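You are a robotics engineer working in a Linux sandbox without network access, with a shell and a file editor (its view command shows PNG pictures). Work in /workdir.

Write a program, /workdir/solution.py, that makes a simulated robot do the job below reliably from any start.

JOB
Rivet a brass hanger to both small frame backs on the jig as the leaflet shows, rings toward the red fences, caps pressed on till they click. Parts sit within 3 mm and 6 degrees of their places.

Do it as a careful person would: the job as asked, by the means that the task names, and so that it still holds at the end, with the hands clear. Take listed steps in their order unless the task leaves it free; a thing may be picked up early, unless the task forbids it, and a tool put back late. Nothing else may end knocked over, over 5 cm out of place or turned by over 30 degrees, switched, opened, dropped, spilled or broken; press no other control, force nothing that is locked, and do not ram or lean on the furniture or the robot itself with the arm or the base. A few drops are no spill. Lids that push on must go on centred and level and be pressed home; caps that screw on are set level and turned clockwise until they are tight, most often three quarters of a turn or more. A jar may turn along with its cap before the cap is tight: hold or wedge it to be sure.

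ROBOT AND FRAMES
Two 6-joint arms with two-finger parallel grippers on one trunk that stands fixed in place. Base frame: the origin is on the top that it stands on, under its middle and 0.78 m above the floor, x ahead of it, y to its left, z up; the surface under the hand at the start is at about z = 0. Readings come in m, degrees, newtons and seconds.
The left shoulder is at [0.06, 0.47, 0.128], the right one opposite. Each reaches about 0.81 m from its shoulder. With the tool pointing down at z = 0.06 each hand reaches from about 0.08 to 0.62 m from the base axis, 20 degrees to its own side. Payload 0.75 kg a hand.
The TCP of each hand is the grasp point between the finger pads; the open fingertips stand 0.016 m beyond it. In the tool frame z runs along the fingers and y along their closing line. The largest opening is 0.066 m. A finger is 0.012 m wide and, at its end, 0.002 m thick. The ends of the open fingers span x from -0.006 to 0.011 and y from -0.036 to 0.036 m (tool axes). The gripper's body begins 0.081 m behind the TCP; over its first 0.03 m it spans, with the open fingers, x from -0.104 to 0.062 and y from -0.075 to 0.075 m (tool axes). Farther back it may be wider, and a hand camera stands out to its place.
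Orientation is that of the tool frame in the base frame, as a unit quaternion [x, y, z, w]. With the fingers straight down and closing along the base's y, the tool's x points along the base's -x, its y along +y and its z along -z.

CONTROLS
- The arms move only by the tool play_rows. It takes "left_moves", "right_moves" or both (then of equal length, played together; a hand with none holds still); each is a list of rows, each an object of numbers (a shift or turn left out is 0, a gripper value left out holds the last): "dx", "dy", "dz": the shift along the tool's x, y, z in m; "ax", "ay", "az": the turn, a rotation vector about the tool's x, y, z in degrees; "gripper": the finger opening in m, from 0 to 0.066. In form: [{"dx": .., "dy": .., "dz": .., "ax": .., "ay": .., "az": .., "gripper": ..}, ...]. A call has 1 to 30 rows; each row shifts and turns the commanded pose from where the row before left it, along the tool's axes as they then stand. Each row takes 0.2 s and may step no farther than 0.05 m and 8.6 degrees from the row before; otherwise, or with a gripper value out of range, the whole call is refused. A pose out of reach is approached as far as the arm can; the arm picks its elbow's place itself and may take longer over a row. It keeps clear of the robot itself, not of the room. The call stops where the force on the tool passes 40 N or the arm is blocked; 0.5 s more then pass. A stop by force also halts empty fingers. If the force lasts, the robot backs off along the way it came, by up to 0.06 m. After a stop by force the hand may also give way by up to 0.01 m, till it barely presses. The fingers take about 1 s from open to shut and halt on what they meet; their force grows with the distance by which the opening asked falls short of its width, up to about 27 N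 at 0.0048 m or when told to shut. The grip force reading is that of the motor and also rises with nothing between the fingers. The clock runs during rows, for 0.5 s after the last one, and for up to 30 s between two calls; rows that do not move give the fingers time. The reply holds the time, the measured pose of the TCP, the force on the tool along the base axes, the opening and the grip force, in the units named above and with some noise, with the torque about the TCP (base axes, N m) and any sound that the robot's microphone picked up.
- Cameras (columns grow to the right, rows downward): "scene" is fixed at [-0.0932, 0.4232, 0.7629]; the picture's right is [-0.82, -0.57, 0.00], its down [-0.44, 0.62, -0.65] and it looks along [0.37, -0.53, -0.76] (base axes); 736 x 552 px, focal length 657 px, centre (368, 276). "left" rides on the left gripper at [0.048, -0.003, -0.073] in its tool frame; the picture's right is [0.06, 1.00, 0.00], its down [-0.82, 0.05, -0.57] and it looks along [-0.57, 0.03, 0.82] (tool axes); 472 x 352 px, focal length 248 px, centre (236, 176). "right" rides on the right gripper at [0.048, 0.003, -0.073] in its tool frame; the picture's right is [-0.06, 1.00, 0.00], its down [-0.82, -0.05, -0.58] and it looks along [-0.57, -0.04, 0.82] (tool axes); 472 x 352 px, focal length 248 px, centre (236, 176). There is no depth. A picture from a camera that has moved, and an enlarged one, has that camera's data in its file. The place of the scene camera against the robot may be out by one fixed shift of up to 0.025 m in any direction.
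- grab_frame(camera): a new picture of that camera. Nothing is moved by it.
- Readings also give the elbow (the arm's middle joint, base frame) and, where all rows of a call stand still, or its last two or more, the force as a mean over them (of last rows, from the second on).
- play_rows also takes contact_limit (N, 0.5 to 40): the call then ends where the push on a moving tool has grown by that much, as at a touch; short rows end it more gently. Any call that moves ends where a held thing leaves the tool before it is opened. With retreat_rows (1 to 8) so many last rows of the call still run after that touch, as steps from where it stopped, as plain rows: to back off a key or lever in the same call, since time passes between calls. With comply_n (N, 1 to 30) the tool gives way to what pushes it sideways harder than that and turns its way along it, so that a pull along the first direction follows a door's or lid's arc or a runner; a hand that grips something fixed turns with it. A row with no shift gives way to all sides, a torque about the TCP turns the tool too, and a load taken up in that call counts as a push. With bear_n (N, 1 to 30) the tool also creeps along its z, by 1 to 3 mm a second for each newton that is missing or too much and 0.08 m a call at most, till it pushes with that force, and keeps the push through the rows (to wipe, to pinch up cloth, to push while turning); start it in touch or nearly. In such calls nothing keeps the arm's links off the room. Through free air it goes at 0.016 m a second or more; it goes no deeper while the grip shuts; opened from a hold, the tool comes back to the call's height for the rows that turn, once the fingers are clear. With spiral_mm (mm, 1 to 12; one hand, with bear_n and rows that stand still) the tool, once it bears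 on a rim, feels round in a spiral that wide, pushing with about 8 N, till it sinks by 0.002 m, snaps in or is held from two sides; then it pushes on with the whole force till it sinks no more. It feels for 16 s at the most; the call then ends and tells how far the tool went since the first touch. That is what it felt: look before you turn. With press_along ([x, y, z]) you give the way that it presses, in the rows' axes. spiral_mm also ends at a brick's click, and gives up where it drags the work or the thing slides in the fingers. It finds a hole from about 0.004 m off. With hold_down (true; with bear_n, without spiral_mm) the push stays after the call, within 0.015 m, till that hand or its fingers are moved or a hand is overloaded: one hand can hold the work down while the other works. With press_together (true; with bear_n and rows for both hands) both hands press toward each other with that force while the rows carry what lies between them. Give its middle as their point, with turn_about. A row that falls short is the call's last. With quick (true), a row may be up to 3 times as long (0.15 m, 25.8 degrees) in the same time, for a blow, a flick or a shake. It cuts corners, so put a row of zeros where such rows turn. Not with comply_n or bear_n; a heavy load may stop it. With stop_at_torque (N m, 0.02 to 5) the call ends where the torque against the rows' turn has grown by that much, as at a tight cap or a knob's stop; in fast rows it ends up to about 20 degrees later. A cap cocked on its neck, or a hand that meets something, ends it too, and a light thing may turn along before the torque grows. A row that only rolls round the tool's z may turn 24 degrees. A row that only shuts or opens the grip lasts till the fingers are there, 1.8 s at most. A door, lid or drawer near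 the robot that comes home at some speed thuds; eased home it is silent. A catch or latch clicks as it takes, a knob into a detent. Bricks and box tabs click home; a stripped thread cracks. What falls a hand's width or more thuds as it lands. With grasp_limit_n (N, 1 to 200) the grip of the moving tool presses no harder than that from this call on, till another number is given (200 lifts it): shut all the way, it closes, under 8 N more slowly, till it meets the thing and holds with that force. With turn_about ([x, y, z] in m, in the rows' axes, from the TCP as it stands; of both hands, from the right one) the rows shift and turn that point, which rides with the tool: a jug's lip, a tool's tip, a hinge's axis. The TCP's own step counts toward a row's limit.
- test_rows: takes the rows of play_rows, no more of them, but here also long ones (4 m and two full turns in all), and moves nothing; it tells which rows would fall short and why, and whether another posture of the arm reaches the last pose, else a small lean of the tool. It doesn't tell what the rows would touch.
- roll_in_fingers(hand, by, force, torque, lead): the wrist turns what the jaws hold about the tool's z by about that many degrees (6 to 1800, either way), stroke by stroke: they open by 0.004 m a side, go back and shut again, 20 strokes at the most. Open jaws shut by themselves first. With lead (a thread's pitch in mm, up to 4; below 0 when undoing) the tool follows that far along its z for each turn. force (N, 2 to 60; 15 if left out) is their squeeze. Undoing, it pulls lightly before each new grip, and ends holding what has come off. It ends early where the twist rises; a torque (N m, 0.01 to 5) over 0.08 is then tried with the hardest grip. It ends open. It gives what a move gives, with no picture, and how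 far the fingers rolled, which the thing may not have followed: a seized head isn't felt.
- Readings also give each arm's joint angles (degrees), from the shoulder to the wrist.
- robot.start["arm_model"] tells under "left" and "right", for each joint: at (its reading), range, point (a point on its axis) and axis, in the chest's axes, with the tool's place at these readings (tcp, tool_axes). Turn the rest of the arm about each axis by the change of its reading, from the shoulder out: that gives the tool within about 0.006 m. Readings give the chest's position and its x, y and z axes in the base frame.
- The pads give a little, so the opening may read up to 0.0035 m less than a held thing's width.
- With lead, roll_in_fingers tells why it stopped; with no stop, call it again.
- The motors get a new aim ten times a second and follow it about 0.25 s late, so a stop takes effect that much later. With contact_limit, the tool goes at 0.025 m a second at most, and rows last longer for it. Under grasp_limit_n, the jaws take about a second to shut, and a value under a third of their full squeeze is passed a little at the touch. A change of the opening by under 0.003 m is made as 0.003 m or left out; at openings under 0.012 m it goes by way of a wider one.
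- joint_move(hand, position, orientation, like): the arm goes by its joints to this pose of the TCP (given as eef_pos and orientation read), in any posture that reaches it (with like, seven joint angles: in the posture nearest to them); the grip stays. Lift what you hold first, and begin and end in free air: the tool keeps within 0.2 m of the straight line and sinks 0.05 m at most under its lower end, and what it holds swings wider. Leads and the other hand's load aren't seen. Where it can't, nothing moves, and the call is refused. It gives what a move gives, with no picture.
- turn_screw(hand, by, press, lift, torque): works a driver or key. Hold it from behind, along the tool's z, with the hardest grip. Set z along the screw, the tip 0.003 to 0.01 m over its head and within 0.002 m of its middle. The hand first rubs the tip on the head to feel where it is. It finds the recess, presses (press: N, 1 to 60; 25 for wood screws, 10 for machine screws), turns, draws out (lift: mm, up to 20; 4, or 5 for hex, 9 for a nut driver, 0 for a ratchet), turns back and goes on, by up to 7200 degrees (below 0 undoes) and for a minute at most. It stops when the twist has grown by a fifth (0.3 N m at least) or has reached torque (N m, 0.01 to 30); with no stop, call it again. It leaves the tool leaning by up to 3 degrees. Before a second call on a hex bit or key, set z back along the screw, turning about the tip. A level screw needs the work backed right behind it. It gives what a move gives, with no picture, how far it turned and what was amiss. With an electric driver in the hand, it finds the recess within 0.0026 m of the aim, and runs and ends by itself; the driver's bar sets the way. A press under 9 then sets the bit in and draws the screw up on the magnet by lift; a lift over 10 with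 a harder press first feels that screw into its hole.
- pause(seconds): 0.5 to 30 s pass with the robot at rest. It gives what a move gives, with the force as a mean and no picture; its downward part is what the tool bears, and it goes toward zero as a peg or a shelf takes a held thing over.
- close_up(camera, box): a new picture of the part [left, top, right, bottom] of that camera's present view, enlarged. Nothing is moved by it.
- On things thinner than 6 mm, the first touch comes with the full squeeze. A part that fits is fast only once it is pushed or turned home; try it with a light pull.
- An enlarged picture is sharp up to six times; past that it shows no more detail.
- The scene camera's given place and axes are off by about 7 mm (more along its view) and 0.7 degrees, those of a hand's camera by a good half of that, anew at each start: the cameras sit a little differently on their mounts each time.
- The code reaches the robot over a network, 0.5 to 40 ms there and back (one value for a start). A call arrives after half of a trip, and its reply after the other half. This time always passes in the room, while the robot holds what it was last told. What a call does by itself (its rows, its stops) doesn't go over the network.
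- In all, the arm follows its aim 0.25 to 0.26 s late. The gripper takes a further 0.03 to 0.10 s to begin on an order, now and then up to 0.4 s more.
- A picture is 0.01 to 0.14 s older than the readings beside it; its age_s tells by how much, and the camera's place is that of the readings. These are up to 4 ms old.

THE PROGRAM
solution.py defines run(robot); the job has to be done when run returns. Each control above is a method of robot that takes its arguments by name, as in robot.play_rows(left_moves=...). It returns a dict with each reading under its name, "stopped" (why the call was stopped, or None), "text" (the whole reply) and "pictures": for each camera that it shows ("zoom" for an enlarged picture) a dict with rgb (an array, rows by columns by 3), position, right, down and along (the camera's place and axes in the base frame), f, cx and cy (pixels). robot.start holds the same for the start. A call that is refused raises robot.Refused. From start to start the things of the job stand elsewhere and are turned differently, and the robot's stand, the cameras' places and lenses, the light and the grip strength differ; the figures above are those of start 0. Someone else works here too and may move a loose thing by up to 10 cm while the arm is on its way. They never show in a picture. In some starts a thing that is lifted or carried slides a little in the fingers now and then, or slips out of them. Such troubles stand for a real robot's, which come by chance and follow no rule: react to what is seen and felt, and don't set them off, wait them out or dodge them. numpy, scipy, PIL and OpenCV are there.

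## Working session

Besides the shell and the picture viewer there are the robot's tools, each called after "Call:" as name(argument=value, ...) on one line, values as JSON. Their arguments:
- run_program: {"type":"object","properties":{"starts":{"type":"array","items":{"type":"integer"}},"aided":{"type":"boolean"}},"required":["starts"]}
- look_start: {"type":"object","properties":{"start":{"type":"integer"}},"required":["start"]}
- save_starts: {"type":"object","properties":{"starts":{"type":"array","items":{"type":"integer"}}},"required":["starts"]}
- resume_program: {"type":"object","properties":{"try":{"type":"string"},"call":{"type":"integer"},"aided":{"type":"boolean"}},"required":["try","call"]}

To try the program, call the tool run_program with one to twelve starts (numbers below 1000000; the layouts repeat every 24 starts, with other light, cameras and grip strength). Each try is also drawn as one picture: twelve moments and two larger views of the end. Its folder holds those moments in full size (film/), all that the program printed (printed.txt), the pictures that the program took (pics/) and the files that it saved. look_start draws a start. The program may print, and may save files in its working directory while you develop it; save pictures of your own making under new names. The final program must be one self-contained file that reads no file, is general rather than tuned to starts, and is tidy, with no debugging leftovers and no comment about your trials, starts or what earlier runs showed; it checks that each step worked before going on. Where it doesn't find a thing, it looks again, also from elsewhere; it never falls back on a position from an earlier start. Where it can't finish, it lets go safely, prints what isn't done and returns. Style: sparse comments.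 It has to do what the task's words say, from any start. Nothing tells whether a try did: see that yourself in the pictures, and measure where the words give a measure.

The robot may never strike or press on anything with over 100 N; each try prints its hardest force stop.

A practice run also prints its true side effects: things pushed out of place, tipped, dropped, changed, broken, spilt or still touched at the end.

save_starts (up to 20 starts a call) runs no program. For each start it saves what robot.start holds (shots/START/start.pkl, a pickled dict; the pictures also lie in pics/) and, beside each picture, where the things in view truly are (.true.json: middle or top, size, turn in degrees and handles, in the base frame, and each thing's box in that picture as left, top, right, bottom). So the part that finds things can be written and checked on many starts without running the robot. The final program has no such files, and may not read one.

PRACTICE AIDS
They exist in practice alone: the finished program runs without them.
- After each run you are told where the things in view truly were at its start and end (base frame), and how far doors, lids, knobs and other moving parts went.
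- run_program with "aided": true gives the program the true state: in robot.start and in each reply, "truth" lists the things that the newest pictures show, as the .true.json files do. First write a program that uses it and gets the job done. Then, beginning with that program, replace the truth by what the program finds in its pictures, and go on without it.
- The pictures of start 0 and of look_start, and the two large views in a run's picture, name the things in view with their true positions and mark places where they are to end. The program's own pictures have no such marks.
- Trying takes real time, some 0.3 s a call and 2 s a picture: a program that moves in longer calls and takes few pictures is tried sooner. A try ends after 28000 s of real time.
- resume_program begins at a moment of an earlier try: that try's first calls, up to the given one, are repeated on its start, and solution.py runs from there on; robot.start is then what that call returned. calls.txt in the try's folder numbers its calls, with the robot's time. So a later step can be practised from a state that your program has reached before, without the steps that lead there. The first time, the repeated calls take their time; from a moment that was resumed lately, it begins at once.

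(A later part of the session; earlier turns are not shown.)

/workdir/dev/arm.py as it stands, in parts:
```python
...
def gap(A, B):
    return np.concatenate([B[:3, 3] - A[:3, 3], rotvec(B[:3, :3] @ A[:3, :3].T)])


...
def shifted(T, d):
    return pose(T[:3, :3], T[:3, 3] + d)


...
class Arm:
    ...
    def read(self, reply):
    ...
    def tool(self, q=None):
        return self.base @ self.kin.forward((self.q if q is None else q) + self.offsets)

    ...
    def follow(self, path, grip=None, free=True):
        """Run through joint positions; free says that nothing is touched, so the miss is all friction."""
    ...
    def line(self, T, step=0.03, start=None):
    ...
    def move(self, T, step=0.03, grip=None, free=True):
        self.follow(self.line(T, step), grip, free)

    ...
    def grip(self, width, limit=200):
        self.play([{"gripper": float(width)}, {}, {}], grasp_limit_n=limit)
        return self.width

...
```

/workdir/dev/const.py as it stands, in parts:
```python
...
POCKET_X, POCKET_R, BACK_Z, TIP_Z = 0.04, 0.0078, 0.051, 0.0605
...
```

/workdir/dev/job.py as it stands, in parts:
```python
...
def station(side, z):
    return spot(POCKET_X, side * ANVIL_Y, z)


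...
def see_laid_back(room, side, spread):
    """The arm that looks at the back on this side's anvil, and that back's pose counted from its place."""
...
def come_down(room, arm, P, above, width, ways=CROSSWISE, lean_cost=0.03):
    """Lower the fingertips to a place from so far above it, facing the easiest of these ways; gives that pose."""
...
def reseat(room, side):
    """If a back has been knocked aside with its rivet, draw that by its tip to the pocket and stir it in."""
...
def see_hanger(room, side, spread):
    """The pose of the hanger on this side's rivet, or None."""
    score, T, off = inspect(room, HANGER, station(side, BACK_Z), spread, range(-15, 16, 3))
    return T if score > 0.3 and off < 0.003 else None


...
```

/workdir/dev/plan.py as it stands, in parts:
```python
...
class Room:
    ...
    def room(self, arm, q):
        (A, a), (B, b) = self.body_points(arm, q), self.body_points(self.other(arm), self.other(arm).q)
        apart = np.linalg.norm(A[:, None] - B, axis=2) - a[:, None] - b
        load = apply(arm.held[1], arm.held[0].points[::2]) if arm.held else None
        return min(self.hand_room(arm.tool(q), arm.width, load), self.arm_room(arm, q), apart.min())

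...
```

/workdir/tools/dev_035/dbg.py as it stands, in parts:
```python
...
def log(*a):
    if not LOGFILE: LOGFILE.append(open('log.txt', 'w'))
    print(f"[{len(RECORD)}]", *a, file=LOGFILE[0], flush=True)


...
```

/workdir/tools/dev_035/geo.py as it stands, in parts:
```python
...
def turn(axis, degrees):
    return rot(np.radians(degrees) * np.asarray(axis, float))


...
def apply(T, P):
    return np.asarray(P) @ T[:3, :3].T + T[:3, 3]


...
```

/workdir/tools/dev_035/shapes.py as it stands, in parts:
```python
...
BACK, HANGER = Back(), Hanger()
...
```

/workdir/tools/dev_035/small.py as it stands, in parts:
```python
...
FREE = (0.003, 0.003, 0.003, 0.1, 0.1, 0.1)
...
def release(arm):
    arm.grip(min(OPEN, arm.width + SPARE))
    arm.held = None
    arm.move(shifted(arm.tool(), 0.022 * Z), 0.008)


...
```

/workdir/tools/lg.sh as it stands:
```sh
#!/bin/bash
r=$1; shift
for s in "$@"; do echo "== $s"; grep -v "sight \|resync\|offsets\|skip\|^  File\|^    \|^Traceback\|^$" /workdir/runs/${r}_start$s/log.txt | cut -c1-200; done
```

```bash
cd /workdir && ls && wc -l dev/*.py && cat dev/job.py
```

```text
__pycache__
dev
pics
runs
shots
solution.py
start0
tools
   302 dev/arm.py
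    44 dev/arm0.py
   189 dev/backs.py
    46 dev/base0.py
    10 dev/const.py
    62 dev/dbg.py
   123 dev/geo.py
    25 dev/inject.py
     5 dev/inject2.py
     9 dev/inject3.py
     8 dev/inject4.py
    23 dev/inject5.py
   316 dev/job.py
    33 dev/kick.py
   168 dev/plan.py
   131 dev/search.py
    46 dev/setup.py
   180 dev/shapes.py
   273 dev/small.py
     3 dev/stop.py
    26 dev/stop2.py
     9 dev/stop3.py
   142 dev/vis.py
    37 dev/x1.py
    24 dev/x2.py
    31 dev/x3.py
    31 dev/x4.py
    57 dev/x5.py
    50 dev/x6.py
    17 dev/x7.py
  2420 total


CROSSWISE = list(itertools.product([0], (0, 6, 12), (0, 180)))  # ways to face with the fingers closing along y


def station(side, z):
    return spot(POCKET_X, side * ANVIL_Y, z)


def turning_spots(room, side):
    """Level places on the stands and anvils within reach of a hand that can serve this side."""
    P = np.array([(x, y, 0) for x, y in ((0, STAND_Y), (-0.025, ANVIL_Y), (-0.025, -ANVIL_Y), (0, -STAND_Y))])
    P[:, 2] = room.level(P)
    return P[int(side < 0):]


def seek(room, shape, side):
    """Find a part: on this side of the jig and round where it was lost, then under the back, then anywhere."""
    home, trail = vec(0.11 if shape is CAP else -0.06, 0.24 * side), vec(9, 9) if room.trail is None else room.trail
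    taken = [(station(-side, 0)[:3, 3], 0.035)] + [(vec(0, -side * POST_Y, 0), 0.02)] * (shape is HANGER)
    barren = [(P, 0.01) for P, _ in room.misses if len(room.missed(P)) > 2]
    near = lambda P: (bell(P, home, (0.08, 0.13)) + 0.05) * (P[..., 1] * side > -0.05) + 20 * bell(P, trail, 0.06)
    T = Search(room, near).find(shape, taken + barren)
    if T is None:
        if shape is RIVET:
            uncover(room, side)
        T = Search(room, lambda P: 0.08 + 5 * bell(P, vec(0, side * STAND_Y), 0.06)).find(shape, taken)
    if T is None:
        raise Trouble(f"no {shape.name} is to be found")
    return T


def fetch(room, shape, side, P):
    """Get a small part into a hand that can stand it upright at P; gives that arm."""
    T = None
    for _ in range(6):
        T = seek(room, shape, side) if T is None else T
        C = apply(T, shape.middle)
        log("found", C * 1e3, round(tilt(T)))
        overhang = distance(vec(*C[:2], ANVIL_Z), room.loose["back", side]) < (0.04 if room.missed(C) else 0.004)
        if shape is RIVET and overhang and C[2] < ANVIL_Z:
            uncover(room, side)
        arm = pick(room, shape, T, P)
        if shape is RIVET and not on_stand(room.loose["back", side][0], side):
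            T = set_aright(room, arm, [vec(-0.07, side * 0.305, BOARD_Z)])
            square_back(room, room.arms[side < 0])
        elif upright_holds(room, arm, *arm.held, P, arm.width):
            return arm
        else:
            T = set_aright(room, arm, turning_spots(room, side))
        T = confirm(room, shape, T, 0.012)
    raise Trouble(f"the {shape.name} will not stand upright")


def inspect(room, shape, T, spread, turns=(0,)):
    """Look closely at a part that should be at T; gives how well it fits, its pose and how far off it is."""
    score, seen = watch(look_at(room, apply(T, shape.middle), 0.14), shape, T, 0.004, spread, turns)
    log("inspect", shape.name, round(score, 2), gap(T, seen)[:3] * 1e3, np.degrees(rotvec(seen[:3, :3])))
    return score, seen, np.hypot(*gap(T, seen)[:2])


def set_rivet(room, side):
    rim = station(side, ANVIL_Z)
    set_on(room, fetch(room, RIVET, side, rim[:3, 3] - 0.003 * Z), POCKET, rim, 0.003)


def rivet_is_set(room, side):
    score, T, off = inspect(room, RIVET, station(side, ANVIL_Z - 0.002), (0.002, 0.002, 0.0003, 0.15, 0.15, 1e-5))
    return score > 0.5 and off < 0.0025 and tilt(T) < 4


def set_back(room, side):
    arm, watcher = room.arms[::side]
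    T = square_back(room, arm)
    look_at(room, vec(0.01, side * ANVIL_Y, TIP_Z), 0.24, [watcher], (-90, -60, -120))
    sight_jig(watcher, watcher.look(), False, room.in_sight)
    score, tip = watch(watcher, STUB, station(side, TIP_Z), 0.003, LEVEL)
    log("tip", round(score, 2), tip[:3, 3] * 1e3)
    if score < 0.3 and not rivet_is_set(room, side):
        carry_out(room, side, set_rivet, rivet_is_set)
    if score < 0.3:
        raise Trouble("the rivet is not to be seen in its pocket")
    take_back(room, arm, T, spot(0, side * ANVIL_Y, ANVIL_Z))
    lay_back(room, arm, watcher, tip[:3, 3])


def see_laid_back(room, side, spread):
    """The arm that looks at the back on this side's anvil, and that back's pose counted from its place."""
    home = spot(0, side * ANVIL_Y, ANVIL_Z)
    arm = look_at(room, apply(home, BACK.middle), 0.25, yaws=(-90, -60, -120))
    view = arm.look()
    score, T = recognise(view, BACK, [home @ pose(turn(Z, a), np.zeros(3)) for a in range(-24, 25, 3)], 0.03, spread)
    keep_view("watch", view, ("frame back", T, score))
    log("inspect back", round(score, 2), gap(home, T)[:3] * 1e3, np.degrees(rotvec(T[:3, :3])), arm.side, spread is FLAT)
    if score < 0.4:
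        raise Trouble("the frame back is not to be seen on its anvil")
    if room.threaded[side]:
        room.loose["back", side] = slab(pose(turn(Z, heading(T[:3, 0])), vec(*T[:2, 3], ANVIL_Z)))
    return arm, inv(home) @ T


def back_is_set(room, side):
    arm, T = see_laid_back(room, side, FREE)
    sharp, _ = watch(arm, CROWN, station(side, TIP_Z), 0.003, LEVEL)
    room.threaded[side] = sharp > 0.4 and np.linalg.norm(T[:3, 3]) < 0.006 and tilt(T) < 2.8
    return room.threaded[side]


def set_hanger(room, side):
    post, tip = spot(PEG_X, side * POST_Y, POST_Z), station(side, TIP_Z)
    room.loose.pop(("hanger", side), None)
    score, T, _ = inspect(room, HANGER, post, FLAT)
    if score < 0.35:
        room.trail = post[:3, 3] if room.trail is None else room.trail
        T = seek(room, HANGER, side)
    set_on(room, pick(room, HANGER, T, tip[:3, 3] - 0.0062 * Z), STUB, tip, 0.0062)
    square_hanger(room, side)


def come_down(room, arm, P, above, width, ways=CROSSWISE, lean_cost=0.03):
    """Lower the fingertips to a place from so far above it, facing the easiest of these ways; gives that pose."""
    options = [(strain(room, arm, tip_at(facing(*way), P), width, 0), way) for way in ways]
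    room.park(room.other(arm))
    for _, way in sorted((cost + way[1] * lean_cost, way) for cost, way in options if cost is not None):
        G = tip_at(facing(*way), P)
        if room.reach(arm, shifted(G, 0.017 * Z), G, grip=width):
            at = arm.poise(G, TIP, above, 6e-4)
            arm.follow([at(above / 2), at(0)], free=False)
            log("came down", gap(G, arm.tool())[:3] * 1e3, way)
            return G
    raise Trouble(f"there is no room for the {arm.side} hand")


def reseat(room, side):
    """If a back has been knocked aside with its rivet, draw that by its tip to the pocket and stir it in."""
    arm, (_, T) = room.arms[side < 0], see_laid_back(room, side, FREE)
    off = (apply(T, BACK.hole) - BACK.hole) * (1, 1, 0)
    if np.linalg.norm(off) > 0.004:
        G = shifted(come_down(room, arm, station(side, TIP_Z - 0.003)[:3, 3] + off, 0.008, 0.026), -off)
        arm.grip(0, 15)
        path = arm.line(G, 0.003)
        for step in [turn(Z, a) @ (0.002, 0, -0.004) for a in range(0, 450, 45)] + [-0.002 * Z]:
            path += arm.line(shifted(G, step), start=path[-1])
        arm.follow(path, free=False)
        log("reseat", off * 1e3, arm.width, gap(G, arm.tool())[:3] * 1e3, arm.force)
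        release(arm)
        see_laid_back(room, side, FREE)


def see_hanger(room, side, spread):
    """The pose of the hanger on this side's rivet, or None."""
    score, T, off = inspect(room, HANGER, station(side, BACK_Z), spread, range(-15, 16, 3))
    return T if score > 0.3 and off < 0.003 else None


def square_hanger(room, side):
    """Swing a hanger about its rivet till it points at the fence, by closing the fingers lightly on its ring."""
    arm = room.arms[side < 0]
    for _ in range(3):
        T = see_hanger(room, side, FLAT)
        if T is None or abs(heading(T[:3, 0])) < 3:
            return
        come_down(room, arm, T[:3, 3] + (0.027, 0, 0.002), 0.004, 0.048)
        arm.grip(0, 8)
        log("square", arm.width)
        release(arm)


def hanger_is_set(room, side):
    T = see_hanger(room, side, FREE)
    return T is not None and T[2, 3] < BACK_Z + 0.004 and tilt(T) < 8 and abs(heading(T[:3, 0])) < 4.5


def set_cap(room, side):
    tip = station(side, TIP_Z)
    arm = fetch(room, CAP, side, tip[:3, 3] - 0.007 * Z)
    room.clicks[side] = arm.clicks
    set_on(room, arm, STUB, tip, 0.007)


def see_cap(room, side):
    """The top of the cap on this side's rivet, or None."""
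    score, T, off = inspect(room, CAP, station(side, TIP_Z - 0.0065), (0.002, 0.002, 0.0005, 0.05, 0.05, 1e-5))
    return apply(T, (0, 0, 0.01)) if score > 0.4 and off < 0.003 and tilt(T) < 12 else None


def cap_is_set(room, side):
    return see_cap(room, side) is not None


def press_cap(room, side):
    """Bear on the cap with the shut fingertips, harder step by step, till it clicks; upright, or they would slide."""
    top = see_cap(room, side)
    if top is None:
        carry_out(room, side, set_cap, cap_is_set)
        raise Trouble("the cap was not on its rivet")
    arm = min(room.arms[side < 0:], key=lambda arm: np.linalg.norm(arm.tool()[:3, 3] - top))
    come_down(room, arm, top - 0.002 * Z, 0.004, 0, list(itertools.product(range(0, 360, 30), (0, 6), (-90, 90))), 1)
    for force in (8, 14, 19, 24, 28, 32, 34):
        slid = np.hypot(*(apply(arm.tool(), TIP) - top)[:2]) > 0.0035
        if slid or arm.clicks > room.clicks[side] or arm.press(TIP, force):
            break
        log("press", force, (apply(arm.tool(), TIP) - top) * 1e3, arm.force)
    arm.move(shifted(arm.tool(), 0.025 * Z), 0.008)


def cap_is_home(room, side):
    return room.arms[0].clicks > room.clicks[side] and cap_is_set(room, side)


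def centre_back(room, side):
    """Swing a back about its rivet to the middle of its anvil, by pushing a long edge near the free end."""
    arm, home, (_, T) = room.arms[side < 0], spot(0, side * ANVIL_Y, ANVIL_Z), see_laid_back(room, side, FLAT)
    if abs(T[1, 3]) > 0.0015:
        out = np.sign(T[1, 3]) * Y
        beside_edge = vec(-0.07, 0, -0.003) + (BACK.half[1] + 0.004) * out
        G = come_down(room, arm, apply(home @ T, beside_edge + 0.004 * out), 0.008, 0)
        arm.follow(arm.line(tip_at(G[:3, :3], apply(home, beside_edge)), 0.002), free=False)
        log("pushed", (apply(arm.tool(), TIP) - apply(home, beside_edge)) * 1e3, out[1])
        arm.move(shifted(arm.tool(), 0.004 * out + 0.025 * Z), 0.008)


def back_is_centred(room, side):
    _, T = see_laid_back(room, side, FLAT)
    return abs(T[0, 3]) < 0.003 and abs(T[1, 3]) < 0.002 and abs(heading(T[:3, 0])) < 4


def ring_is_square(room, side):
    T = see_hanger(room, side, FLAT)
    return T is not None and abs(heading(T[:3, 0])) < 4


def put_down(room, arm):
    """Set down what a hand holds, on a level place if there is a way to one."""
    shape, H = arm.held
    if shape is BACK:
        return put_back(room, arm, stand_place(arm.sign))
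    if shape is not HANGER:
        with contextlib.suppress(Trouble):
            return set_aright(room, arm, turning_spots(room, arm.sign))
    lowest = np.vstack([apply(arm.tool() @ H, shape.points), apply(arm.tool(), finger_points(arm.width))])[:, 2].min()
    foot = vec(*apply(arm.tool() @ H, shape.middle)[:2], lowest - 0.001)
    for P in sorted(turning_spots(room, 1), key=lambda P: np.linalg.norm(P - foot)):
        G = shifted(arm.tool(), P - foot)
        if room.reach(arm, shifted(G, 0.015 * Z), G):
            room.trail = P
            arm.follow(arm.line(G, 0.005), free=False)
            break
    release(arm)


def recover(room):
    """After a mishap: set down what is held or note where it was lost, and get the hands free."""
    for arm in room.arms:
        shape, H = arm.held or (None, None)
        try:
            if shape:
                room.trail = (arm.tool() @ H)[:3, 3]
                if arm.grip(0, 200 if shape is BACK else 15) > 0.001:
                    arm.follow(arm.rise(arm.q, 0.015), free=False)
                    put_down(room, arm)
            arm.held = None
            if room.hand_room(arm.tool(), arm.width) < 0.015:
                release(arm)
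        except MISHAPS as trouble:
            print(trouble)
            log("TROUBLE in recover", trouble)
            arm.held = None
            arm.grip(min(OPEN, arm.width + SPARE))
        if shape is BACK:
            room.loose.setdefault(("back", arm.sign), slab(spot(*room.trail[:2], ANVIL_Z)))


def carry_out(room, side, action, check):
    """Repeat an action till it is seen to have worked, from one side or another."""
    room.trail = None
    for attempt in range(8):
        log("-----", action.__name__, side)
        for stage in [reseat] * int(attempt > 0 and room.threaded[side]) + [action, check, check]:
            try:
                if stage(room, side) and stage is check:
                    return True
            except MISHAPS as trouble:
                print(trouble)
                log("TROUBLE", trouble, [f.name for f in traceback.extract_tb(trouble.__traceback__)][1:])
                recover(room)
    return False


STEPS = (((-1, 1), [("rivet in its pocket", set_rivet, rivet_is_set)]),
         ((1, -1), [("frame back on the rivet", set_back, back_is_set)]),
         ((1, -1), [("hanger on the rivet", set_hanger, hanger_is_set)]),
         ((-1, 1), [("cap on the rivet", set_cap, cap_is_set), ("cap pressed home", press_cap, cap_is_home),
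                    ("frame back centred", centre_back, back_is_centred),
                    ("ring toward the fence", square_hanger, ring_is_square)]))


def run(robot):
    robot = Recorder(robot)
    room = Room([Arm(robot, "left"), Arm(robot, "right")])
    undone = {side: [name for _, steps in STEPS for name, _, _ in steps] for side in (1, -1)}
    try:
        prepare(room)
        for sides, steps in STEPS:
            for side, (name, action, check) in itertools.product(sides, steps):
                if undone[side][0] == name and carry_out(room, side, action, check):
                    undone[side].remove(name)
        for arm in room.arms:
            room.park(arm)
    except MISHAPS as trouble:
        print(trouble)
        log("TROUBLE in run", trouble)
    for arm in room.arms:
        if undone[arm.sign]:
            print(f"Not done on the {arm.side}: {', '.join(undone[arm.sign])}.")
    log("END", undone)
```

```bash
cd /workdir && cat dev/arm.py dev/const.py dev/inject5.py tools/mk.sh
```

```text
class Trouble(Exception):
    """A step did not work out."""


MISHAPS = Trouble, ValueError, cv2.error


def gap(A, B):
    return np.concatenate([B[:3, 3] - A[:3, 3], rotvec(B[:3, :3] @ A[:3, :3].T)])


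def between(A, B, step, swing):
    e = gap(A, B)
    n = int(max(1, np.ceil(np.linalg.norm(e[:3]) / step), np.ceil(np.linalg.norm(e[3:]) / swing)))
    return [pose(rot(t * e[3:]) @ A[:3, :3], A[:3, 3] + t * e[:3]) for t in np.arange(1, n + 1) / n]


def shifted(T, d):
    return pose(T[:3, :3], T[:3, 3] + d)


def tip_at(R, P, point=TIP):
    return pose(R, P - R @ point)


def facing(yaw, lean=0.0, roll=0.0):
    """Tool axes: down, leaning by so many degrees toward the heading yaw, rolled about the fingers."""
    return turn(Z, yaw) @ turn(Y, 180 - lean) @ turn(Z, roll)


class Kinematics:
    def __init__(self, start, side):
        model = start["arm_model"][side]
        self.used = [i for i, (lo, hi) in enumerate(model["range"]) if hi > lo]
        chest = pose(np.eye(3), start["chest position"])
        self.at = np.radians(model["at"])[self.used]
        self.limits = np.radians(model["range"])[self.used]
        self.limits[2, 0] = np.radians(25)  # the elbow's dead centre is at about 12 degrees
        self.axes = unit(np.array(model["axis"])[self.used])
        self.points = apply(chest, np.array(model["point"])[self.used])
        u, _, vt = np.linalg.svd(np.array(model["tool_axes"]).T)
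        self.tool = chest @ pose(u @ vt, model["tcp"])
        self.skew = np.array([np.cross(np.eye(3), a) for a in self.axes])

    def chain(self, q):
        R, p, axes, points = np.eye(3), np.zeros(3), [], []
        for a, c, K, d in zip(self.axes, self.points, self.skew, q - self.at):
            axes.append(R @ a)
            points.append(R @ c + p)
            R = R @ (np.eye(3) + np.sin(d) * K + (1 - np.cos(d)) * K @ K)
            p = points[-1] - R @ c
        return np.array(axes), np.array(points), pose(R, p) @ self.tool

    def forward(self, q):
        return self.chain(q)[2]

    def jacobian(self, q):
        axes, points, T = self.chain(q)
        return np.vstack([np.cross(axes, T[:3, 3] - points).T, axes.T]), T

    def inverse(self, T, q):
        for _ in range(40):
            J, now = self.jacobian(q)
            e = gap(now, T)
            if np.abs(e).max() < 1e-6:
                return q
            step = np.linalg.solve(J.T @ J + 1e-6 * np.eye(6), J.T @ e)
            q = q + step * min(1, 0.4 / np.abs(step).max())
        return None

    def allows(self, q, margin=0.05):
        return bool(np.all((q > self.limits[:, 0] + margin) & (q < self.limits[:, 1] - margin)))


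class Arm:
    """One arm, in the frame of the jig. Its joints stick, so commands lead by a learnt dead band."""

    def __init__(self, robot, side):
        self.robot, self.side = robot, side
        self.sign = 1 if side == "left" else -1
        self.kin = Kinematics(robot.start, side)
        self.base = self.stand = np.eye(4)
        self.pair, self.held, self.clicks = [self], None, 0
        self.offsets, self.errors, self.sightings = np.zeros(6), np.zeros(18), []
        self.read(robot.start)
        self.aim = self.kin.forward(self.q)
        self.lens = View(robot.start["pictures"][side])
        self.mount = self.given_mount = inv(self.aim) @ self.lens.T
        self.band = np.radians([0.1, 0.5, 0.25, 0.1, 0.1, 0.1])
        self.doubt = np.array([np.diag(np.radians([0.3, b]) ** 2) for b in (0.05, 0.2, 0.1, 0.05, 0.05, 0.05)])

    def read(self, reply):
        get = lambda name: reply[f"{self.side}_{name}"]
        q = np.radians(get("joint angles"))[self.kin.used]
        J, T = self.kin.jacobian(q)
        e = gap(T, pose(Rotation.from_quat(get("orientation")).as_matrix(), get("eef_pos")))
        weight = vec(15, 15, 15, 1, 1, 1)
        A = np.vstack([J * weight[:, None], np.eye(6)])
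        self.q = q + np.linalg.lstsq(A, np.r_[e * weight, np.zeros(6)], rcond=None)[0]
        self.force = np.array(reply.get(f"{self.side}_mean force", get("force")))
        self.width = get("gripper_width")
        self.clicks += any(sound in str(reply.get("heard")) for sound in ("snap", "click"))

    def call(self, control, **options):
        try:
            return getattr(self.robot, control)(**options)
        except self.robot.Refused as refusal:
            raise Trouble(f"the robot refused: {refusal}") from refusal

    def play(self, rows, **options):
        """Both arms take in the reply, for an idle arm creeps too."""
        reply = self.call("play_rows", **{f"{self.side}_moves": rows}, **options)
        for arm in self.pair:
            arm.read(reply)
        return reply

    def tool(self, q=None):
        return self.base @ self.kin.forward((self.q if q is None else q) + self.offsets)

    def solve(self, T, near=None):
        q = self.kin.inverse(inv(self.base) @ T, (self.q if near is None else near) + self.offsets)
        return q - self.offsets if q is not None and self.kin.allows(q - self.offsets) else None

    def posture(self, T):
        """The joint angles for a pose, with the elbow up and the wrist bent away from its dead centre."""
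        local = inv(self.base) @ T
        wrist = apply(local, (0, 0, -0.2)) - self.kin.points[0]
        heading = -self.sign * np.arctan2(wrist[1], wrist[0])
        for roll in (0, 1.5, -1.5):
            q = self.kin.inverse(local, vec(heading, 0.1, 1.4, roll, 1.4, 0))
            if q is not None:
                q = (q + np.pi) % (2 * np.pi) - np.pi
                if q[4] < 0:
                    q[3:] = q[3] - np.copysign(np.pi, q[3]), -q[4], q[5] - np.copysign(np.pi, q[5])
                if self.kin.allows(q - self.offsets, 0.09) and q[4] > 0.25:
                    return q - self.offsets
        return None

    def rise(self, q, by):
        path = [q]
        for P in between(self.tool(q), shifted(self.tool(q), by * Z), 0.02, 1) if by > 0 else []:
            q = self.solve(P, q)
            if q is None or q[4] < 0.15:
                break
            path.append(q)
        return path

    def rows(self, poses):
        steps = [inv(A) @ B for A, B in zip([self.aim] + poses, poses)]
        values = [np.r_[D[:3, 3], np.degrees(rotvec(D[:3, :3]))].round(8).tolist() for D in steps]
        return [dict(zip(("dx", "dy", "dz", "ax", "ay", "az"), row)) for row in values]

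    def can(self, path, onward):
        """Whether the robot would let the arm run through these joint positions, with leeway at the onward ones."""
        leeway = [shifted(self.kin.forward(q), 0.006 * (d - Z / 2)) for q in onward for d in (X, Y, -X, -Y)]
        poses = [self.kin.forward(q) for q in path[::-1][::1 + len(path) // (30 - len(leeway))][::-1]] + leeway
        text = self.call("test_rows", **{f"{self.side}_moves": self.rows(poses)})["text"]
        keep("can", text)
        return "every row is in reach" in text

    def send(self, aims, grip=None):
        """Play joint aims; gives why the arm stopped short, if it did."""
        poses = [self.aim]
        for q in aims:
            poses += between(poses[-1], self.kin.forward(q), 0.048, 0.145)
        for i in range(1, len(poses), 30):
            rows = self.rows(poses[i:i + 30])
            if grip is not None:
                rows[0]["gripper"] = float(grip)
            reply = self.play(rows)
            self.aim = poses[i:i + 30][-1]
            stop = reply["stopped"] or "out of reach" * ("out of reach" in reply["text"])
            if stop:
                self.aim = self.kin.forward(self.q)
                self.doubt[:, 0, 0] += np.radians(1) ** 2
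                return stop
        return None

    def follow(self, path, grip=None, free=True):
        """Run through joint positions; free says that nothing is touched, so the miss is all friction."""
        start = last = self.q
        before = ([start] + path)[-2]
        if np.abs(path[-1] - before).max() > 0.03:
            path = path[:-1] + [before + t * (path[-1] - before) for t in (0.6, 0.9, 1)]
        aims, way = [], np.zeros(6)
        for q in path:
            moving = np.abs(q - last) > 1e-4
            way = np.where(moving, np.sign(q - last), way)
            last = np.where(moving, q, last)
            aims.append(q + way * self.band)
        stop = self.send(aims + [aims[-1]] * 3, grip)
        if stop:
            raise Trouble(f"the {self.side} arm was stopped: {stop}")
        if free and self.force[2] > 15:
            self.doubt[:, 0, 0] += np.radians(1) ** 2
            raise Trouble(f"the {self.side} hand has come down on something")
        if free:
            self.learn(start, path[-1], way)

    def learn(self, start, goal, way):
        """Share the miss between the dead band and an error in the pose taken to be commanded."""
        miss, drift = goal - self.q, np.zeros(6)
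        keep("learn", (self.side, start, goal, self.q, way, self.band.copy()))
        if np.abs(miss).max() > 0.015:
            log("resync", self.side, np.degrees(miss))
            self.doubt[:, 0, 0] += miss ** 2
        self.doubt[:, 0, 0] += (0.01 * np.linalg.norm(goal - start)) ** 2 + np.radians(0.05) ** 2
        self.doubt[:, 1, 1] += np.radians(0.005) ** 2
        for j in np.flatnonzero(way):
            h = vec(1, way[j])
            gain = self.doubt[j] @ h / (h @ self.doubt[j] @ h + np.radians(0.08) ** 2)
            drift[j] = gain[0] * miss[j]
            self.band[j] = np.clip(self.band[j] + gain[1] * miss[j], 0, 0.03)
            self.doubt[j] -= np.outer(gain, h @ self.doubt[j])
        self.aim = self.kin.forward(self.kin.inverse(self.aim, goal) - drift)

    def line(self, T, step=0.03, start=None):
        q = self.q if start is None else start
        path = []
        for P in between(self.tool(q), T, step, 4 * step + 0.01):
            q = self.solve(P, q)
            if q is None:
                raise Trouble(f"the {self.side} arm cannot reach")
            path.append(q)
        return path

    def move(self, T, step=0.03, grip=None, free=True):
        self.follow(self.line(T, step), grip, free)

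    def poise(self, T, point, above, within, sway=2):
        """Hover with a point of the tool right over where T has it; gives the joints as a function of that height.

        Small steps and reversals stick, so each try is a hop along a slope on which every joint keeps moving.
        """
        goal, P = self.line(T)[-1], apply(T, point)
        joints = lambda axis, h: self.solve(tip_at(turn(axis, sway * h / 0.008) @ T[:3, :3], P + h * Z, point), goal)
        ends = [(joints(axis, 0.008), joints(axis, -0.008)) for axis in unit(box_points(-np.ones(3), np.ones(3), 1.1))]
        curves = [((a - b) / 0.016, (a + b - 2 * goal) / 2 / 0.008 ** 2)
                  for a, b in ends if a is not None and b is not None]
        if not curves:
            raise Trouble(f"the {self.side} arm cannot reach")
        slope, bend = max(curves, key=lambda c: np.min(np.abs(c[0] / self.band.clip(0.002))[:5]))
        at = lambda height: goal + height * slope + height ** 2 * bend
        for k in range(12):
            self.follow([at(above + 0.007)] * 2 + [at(above)])
            miss = apply(self.tool(), point) - P - above * Z
            if np.linalg.norm(miss * (1, 1, 0.5)) < within * (1 + k / 10):
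                break
        log("poise", k, miss * 1e3, "elbow", round(np.degrees(goal[2])))
        return at

    def press(self, point, force):
        """Bear straight down with a point of the tool: each soft joint is led by its share of the load."""
        J, T = self.kin.jacobian(self.q)
        down = -force * inv(self.base)[:3, 2]
        lead = J.T @ np.r_[down, np.cross(T[:3, :3] @ point, down)] / JOINT_STIFFNESS
        return self.send([self.q + lead] * 4)

    def grip(self, width, limit=200):
        self.play([{"gripper": float(width)}, {}, {}], grasp_limit_n=limit)
        return self.width

    def view(self, picture):
        view = View(picture)
        view.T = self.tool() @ self.mount
        view.fingers = np.split(apply(inv(self.mount), finger_points(self.width)), 2)
        return view

    def look(self):
        return self.view(self.call("grab_frame", camera=self.side)["pictures"][self.side])

    def zoom(self, P, radius):
        """An enlarged picture round a point."""
        C = apply(inv(self.tool() @ self.mount), P)
        size = self.lens.size
        half = np.clip(radius * self.lens.f / C[2], size[1] / 12, size[1] / 2) * size / size[1]
        middle = np.clip(self.lens.pixel(C), half, size - half)
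        return self.enlarge(np.r_[middle - half, middle + half])

    def enlarge(self, box):
        box = np.round(box).astype(int).tolist()
        return self.view(self.call("close_up", camera=self.side, box=box)["pictures"]["zoom"])

    def calibrate(self, camera, information, q=None):
        """Add a sighting of the camera's true pose, at joints q or else in the tool's frame, and refit the arm."""
        floor = np.diag(vec(2e-4, 2e-4, 2e-4, 1e-3, 1e-3, 1e-3) ** 2)
        weight = np.linalg.cholesky(np.linalg.inv(np.linalg.inv(information) + floor)).T
        self.sightings.append((q, camera, weight))
        spread = np.r_[np.repeat((0.01, 0.05, 0.004, 0.007), 3), 0.02, 0.02, 0.003, 0.01, 0.01, 0.03]

        def misfit(x):
            self.offsets, self.mount, self.base = x[:6], self.given_mount @ nudge(x[6:12]), self.stand @ nudge(x[12:])
            out = [x / spread]
            for joints, seen, w in self.sightings:
                D = inv(seen) @ (self.mount if joints is None else self.tool(joints) @ self.mount)
                out.append(w @ np.r_[D[:3, 3], rotvec(D[:3, :3])])
            return np.concatenate(out)

        self.errors = least_squares(misfit, self.errors, loss="soft_l1", f_scale=2, x_scale=spread).x
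        misfit(self.errors)

# Lengths in metres. The working frame has its origin on the table under the jig's middle, x toward the fences.
BOARD_Z, ANVIL_Z, ANVIL_Y, ANVIL_HALF = 0.012, 0.048, 0.064, 0.028
POCKET_X, POCKET_R, BACK_Z, TIP_Z = 0.04, 0.0078, 0.051, 0.0605
STAND_Y, POST_Y, POST_Z, PEG_X = 0.205, 0.302, 0.024, -0.018
FLOORS = (-0.007, 0, BOARD_Z, 0.018, ANVIL_Z, BACK_Z)
TIP = vec(0.003, 0, 0.016)
STEEL, RED, WOOD = unit(vec((-0.6, 0.3, 1), (1, -0.7, -0.3), (1, -0.25, -0.4)))
OPEN, SPARE = 0.066, 0.011
JOINT_STIFFNESS = vec(43, 265, 227, 10.4, 37, 10.4)


def _wrap(action):
    def wrapped(room, side):
        start = room.arms[0].robot.start
        rng = np.random.default_rng(int(abs(np.sum(start["left_eef_pos"]) + np.sum(start["right_force"])) * 1e4) + int(side > 0))
        stage = rng.choice(["set_hanger", "set_hanger", "set_cap", "centre_back"])
        if stage == action.__name__ and side not in DONE:
            DONE.add(side)
            arm, off = room.arms[side < 0], vec(rng.uniform(-0.012, -0.003), rng.choice([-1, 1]) * rng.uniform(0.006, 0.016), 0)
            G = come_down(room, arm, station(side, TIP_Z - 0.004)[:3, 3], 0.008, 0.026)
            arm.grip(0, 15)
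            arm.move(shifted(G, 0.004 * Z), 0.002, free=False)
            arm.move(shifted(G, 0.003 * Z + off), 0.003, free=False)
            release(arm)
            log("INJECT", stage, side, off * 1e3)
            if stage == "centre_back":
                raise Trouble("injected")
        return action(room, side)
    wrapped.__name__ = action.__name__
    return wrapped
DONE = set()
STEPS = [(sides, [(n, _wrap(a), c) for n, a, c in steps]) for sides, steps in STEPS]
#!/bin/bash
cd /workdir/dev; cat geo.py const.py dbg.py arm.py vis.py shapes.py plan.py setup.py small.py search.py backs.py job.py "$@" > ../solution.py; python3 -m py_compile ../solution.py
```

```bash
cd /workdir && tools/lg.sh 046 14 | grep -n -E "reseat|inspect back|-----|TROUBLE|came down|INJ" | head -80; tools/lg.sh 046 201 | grep -n -E "reseat|inspect back|-----|TROUBLE|came down|INJ" | head -80
```

```text
2:[59] ----- set_rivet -1
23:[106] ----- set_rivet 1
38:[144] ----- set_back 1
48:[195] inspect back 0.72 [-1.08 -2.49 -0.2 ] [1.03 0.14 0.93] left False
49:[196] ----- set_back -1
63:[269] inspect back 0.76 [-2.05  1.4   1.39] [-1.39  0.1  -0.4 ] right False
64:[270] ----- set_hanger 1
66:[277] came down [-0.76 -0.56 -0.17] (0, 0, 0)
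67:[282] INJECT set_hanger 1 [-3.45 11.99  0.  ]
81:[313] ----- set_hanger -1
95:[346] ----- set_cap -1
97:[351] came down [0.57 0.29 0.61] (0, 0, 0)
98:[356] INJECT set_cap -1 [-11.35  14.57   0.  ]
109:[377] TROUBLE the rivet's tip is not to be seen ['wrapped', 'set_cap', 'set_on']
114:[391] ----- set_cap -1
115:[394] inspect back 0.78 [-11.25   9.47  -0.06] [ 0.41 -1.69  7.34] right False
117:[398] came down [ 0.2  -0.15  0.66] (0, 0, 0)
118:[400] reseat [-11.68  14.55   0.  ] 0.0049 [-1.27  2.77  0.13] [4.58 5.95 0.66]
119:[405] inspect back 0.77 [-2.12  2.32  1.22] [-0.51 -1.16  0.11] right False
136:[443] ----- set_cap -1
137:[446] inspect back 0.77 [-1.1   2.93  1.16] [-0.4  -1.07  0.96] right False
154:[483] ----- set_cap -1
155:[486] inspect back 0.78 [-0.28  3.67  1.15] [-0.42 -1.11  1.71] right False
157:[490] came down [ 0.09 -0.25  0.35] (0, 0, 0)
158:[492] reseat [-0.37  4.89  0.  ] 0.013 [ 0.05  1.21 -0.29] [4.55 5.15 0.42]
159:[497] inspect back 0.73 [0.27 1.98 0.84] [-0.31 -1.3   0.19] right False
176:[532] ----- set_cap -1
177:[535] inspect back 0.76 [0.87 2.07 1.09] [-0.32 -1.06  0.32] right False
194:[570] ----- set_cap -1
195:[573] inspect back 0.76 [1.2  2.57 1.09] [-0.33 -1.04  0.1 ] right False
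212:[610] ----- set_cap -1
213:[613] inspect back 0.77 [1.17 3.16 0.99] [-0.37 -1.05  0.15] right False
230:[649] ----- set_cap -1
231:[652] inspect back 0.77 [1.21 4.12 1.22] [-0.26 -1.09  0.15] right False
233:[656] came down [0.37 0.01 0.2 ] (0, 0, 0)
234:[658] reseat [1.14 4.25 0.  ] 0.0127 [ 0.02 -0.37 -0.65] [ 5.28  6.33 -1.52]
235:[663] inspect back 0.68 [-0.99  1.84  2.46] [-2.88 -0.03 -1.64] right False
251:[696] ----- press_cap -1
254:[704] came down [1.32 0.11 2.55] (330, 0, -90)
260:[711] ----- centre_back -1
261:[714] inspect back 0.69 [ 0.32  2.03 -0.05] [-0.03 -0.01 -1.62] right True
263:[720] came down [-0.22  0.03  0.37] (0, 0, 0)
265:[725] inspect back 0.68 [ 0.4   1.08 -0.06] [-0.04 -0.01 -0.78] right True
266:[725] ----- square_hanger -1
269:[731] ----- set_cap 1
285:[767] ----- press_cap 1
288:[776] came down [ 0.43 -0.39  1.88] (210, 0, -90)
294:[783] ----- centre_back 1
295:[786] inspect back 0.72 [-1.01 -0.91 -0.04] [ 0.05 -0.    0.67] left True
296:[789] inspect back 0.79 [-0.69 -0.82  0.01] [ 0.01 -0.01  0.61] left True
297:[789] ----- square_hanger 1
300:[798] came down [ 0.03 -0.02  0.6 ] (0, 0, 180)
2:[65] ----- set_rivet -1
17:[97] ----- set_rivet 1
43:[167] ----- set_back 1
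53:[218] inspect back 0.75 [-1.15 -1.86 -0.35] [1.01 0.24 0.79] left False
54:[219] ----- set_back -1
68:[297] inspect back 0.76 [-1.18 -0.39 -0.37] [-0.09  0.23  0.76] right False
69:[298] ----- set_hanger 1
71:[310] came down [ 0.1  -0.13  0.4 ] (0, 12, 180)
72:[315] INJECT set_hanger 1 [-3.67 11.17  0.  ]
80:[332] TROUBLE the rivet's tip is not to be seen ['wrapped', 'set_hanger', 'set_on']
83:[345] ----- set_hanger 1
84:[348] inspect back 0.84 [-1.57  0.63  3.34] [ 0.47 -3.55  6.34] left False
86:[359] came down [0.05 0.85 0.78] (0, 6, 180)
87:[361] reseat [-2.07  5.    0.  ] 0.0049 [ 1.78 -1.32  1.17] [-3.72  6.69  1.63]
88:[366] inspect back 0.8 [ 1.53 -3.47  3.77] [ 0.63 -4.02  6.07] left False
104:[405] TROUBLE the hanger cannot be brought to its place in this grip ['wrapped', 'set_hanger', 'set_on']
107:[418] ----- set_hanger 1
108:[421] inspect back 0.84 [ 1.76 -2.13  3.84] [ 0.42 -3.69  5.15] left False
142:[495] TROUBLE the hanger does not go on ['wrapped', 'set_hanger', 'set_on']
145:[508] ----- set_hanger 1
146:[511] inspect back 0.85 [ 2.53 -6.59  3.96] [ 0.43 -3.56  4.72] left False
169:[565] TROUBLE the rivet's tip is not to be seen ['wrapped', 'set_hanger', 'set_on']
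172:[578] ----- set_hanger 1
173:[581] inspect back 0.85 [ 2.31 -5.08  3.81] [ 0.47 -3.67  3.7 ] left False
207:[661] TROUBLE the hanger does not go on ['wrapped', 'set_hanger', 'set_on']
210:[674] ----- set_hanger 1
211:[677] inspect back 0.84 [ 1.88 -5.21  3.79] [ 0.51 -3.66  3.74] left False
235:[741] ----- set_hanger 1
236:[744] inspect back 0.75 [ 0.76 -6.29  5.92] [ 1.83 -4.29  4.38] left False
243:[765] TROUBLE the hanger is no longer where it was ['wrapped', 'set_hanger', 'pick']
246:[773] ----- set_hanger 1
247:[776] inspect back 0.73 [ 4.19 -2.23  1.9 ] [-0.42 -3.59 -5.88] left False
249:[788] came down [-0.52 -0.05  1.76] (0, 12, 180)
250:[790] reseat [ 3.71 -6.29  0.  ] 0.0171 [-0.16 -1.5   1.43] [-1.7   3.82  1.73]
251:[795] inspect back 0.76 [-0.75  2.94 -0.04] [ 0.89  0.13 -3.97] left False
268:[841] ----- set_hanger -1
282:[877] ----- set_cap -1
284:[885] came down [ 0.21 -0.35  1.18] (0, 0, 0)
285:[890] INJECT set_cap -1 [-11.87   6.46   0.  ]
296:[913] TROUBLE the rivet's tip is not to be seen ['wrapped', 'set_cap', 'set_on']
301:[927] ----- set_cap -1
302:[930] inspect back 0.8 [-12.29   2.45  -0.58] [ 1.99 -1.39  5.02] right False
304:[939] came down [-0.04  0.16 -0.3 ] (0, 0, 0)
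305:[941] reseat [-12.52   5.83   0.  ] 0.0049 [-1.75  1.8  -0.54] [5.04 5.14 1.11]
306:[946] inspect back 0.77 [-1.2   0.75  1.12] [-0.36 -0.98  1.82] right False
322:[983] ----- press_cap -1
324:[986] ----- set_cap -1
347:[1026] ----- set_cap -1
348:[1029] inspect back 0.75 [0.11 2.63 0.85] [-0.06 -1.06  1.74] right False
370:[1075] TROUBLE the cap cannot be brought to its place in this grip ['set_cap', 'set_on']
375:[1089] ----- set_cap -1
376:[1092] inspect back 0.76 [0.88 1.42 1.17] [-0.07 -0.98 -0.4 ] right False
393:[1127] ----- set_cap -1
394:[1130] inspect back 0.77 [1.31 2.21 0.66] [-0.   -0.96 -0.07] right False
411:[1168] ----- set_cap -1
412:[1171] inspect back 0.77 [1.45 2.11 0.72] [-0.14 -0.99 -0.03] right False
429:[1210] ----- set_cap -1
430:[1213] inspect back 0.76 [1.16 2.49 0.97] [ 0.18 -0.93  0.25] right False
447:[1255] ----- set_cap -1
448:[1258] inspect back 0.77 [1.29 2.94 0.57] [-0.03 -0.99 -0.  ] right False
465:[1298] ----- set_cap -1
466:[1301] inspect back 0.77 [1.71 2.79 1.27] [ 0.15 -0.95  0.05] right False
483:[1342] TROUBLE the cap was not on its rivet ['wrapped', 'press_cap']
484:[1342] ----- press_cap -1
485:[1345] inspect back 0.77 [1.66 3.79 0.6 ] [-0.07 -1.17 -0.04] right False
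487:[1351] came down [0.76 1.01 0.16] (0, 0, 0)
488:[1353] reseat [1.59 3.76 0.  ] 0.0126 [ 0.27  1.55 -0.03] [6.89 7.   0.33]
489:[1358] inspect back 0.72 [-1.38  2.13  3.29] [-2.31 -1.01 -1.55] right False
492:[1370] came down [ 1.18 -0.13  3.44] (330, 0, -90)
500:[1379] ----- centre_back -1
501:[1382] inspect back 0.71 [0.26 2.1  0.07] [ 0.02 -0.05 -1.19] right True
503:[1390] came down [ 0.1   0.09 -0.38] (0, 0, 0)
505:[1395] inspect back 0.71 [ 0.22  1.21 -0.02] [-0.03  0.   -0.13] right True
506:[1395] ----- square_hanger -1
509:[1401] ----- set_cap 1
525:[1441] ----- press_cap 1
528:[1454] came down [-0.6  -0.13  2.39] (240, 0, 90)
534:[1463] ----- centre_back 1
535:[1467] inspect back 0.75 [-0.14  1.6  -0.02] [ 0.17 -0.   -3.38] left True
537:[1472] came down [ 0.    0.36 -0.3 ] (0, 0, 0)
```

```bash
cd /workdir && python3 - <<'EOF'
p='dev/job.py'
s=open(p).read()
a=s.index('def reseat(room, side):')
b=s.index('def see_hanger(')
new='''def reseat(room, side):
    """While a back is knocked aside or propped up by its rivet, draw that by its tip to the pocket and stir it in."""
    arm = room.arms[side < 0]
    for _ in range(3):
        _, T = see_laid_back(room, side, FREE)
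        off = (apply(T, BACK.hole) - BACK.hole) * (1, 1, 0)
        if np.linalg.norm(off) < 0.004 and T[2, 0] < np.radians(0.8):
            return
        G = shifted(come_down(room, arm, station(side, TIP_Z - 0.003)[:3, 3] + off, 0.008, 0.026), -off)
        arm.grip(0, 15)
        arm.move(G, 0.003, free=False)
        lag = gap(arm.tool(), G)[:3] * (1, 1, 0)
        path = [arm.q]
        for step in [turn(Z, a) @ (0.0025, 0, -0.004) for a in range(0, 450, 45)] + [-0.002 * Z]:
            path += arm.line(shifted(G, lag + step), start=path[-1])
        arm.follow(path, free=False)
        log("reseat", off * 1e3, arm.width, lag * 1e3, gap(G, arm.tool())[:3] * 1e3, arm.force)
        release(arm)


'''
s=s[:a]+new+s[b:]
open(p,'w').write(s)
EOF
tools/mk.sh inject5.py && echo built
```

```text
built
```

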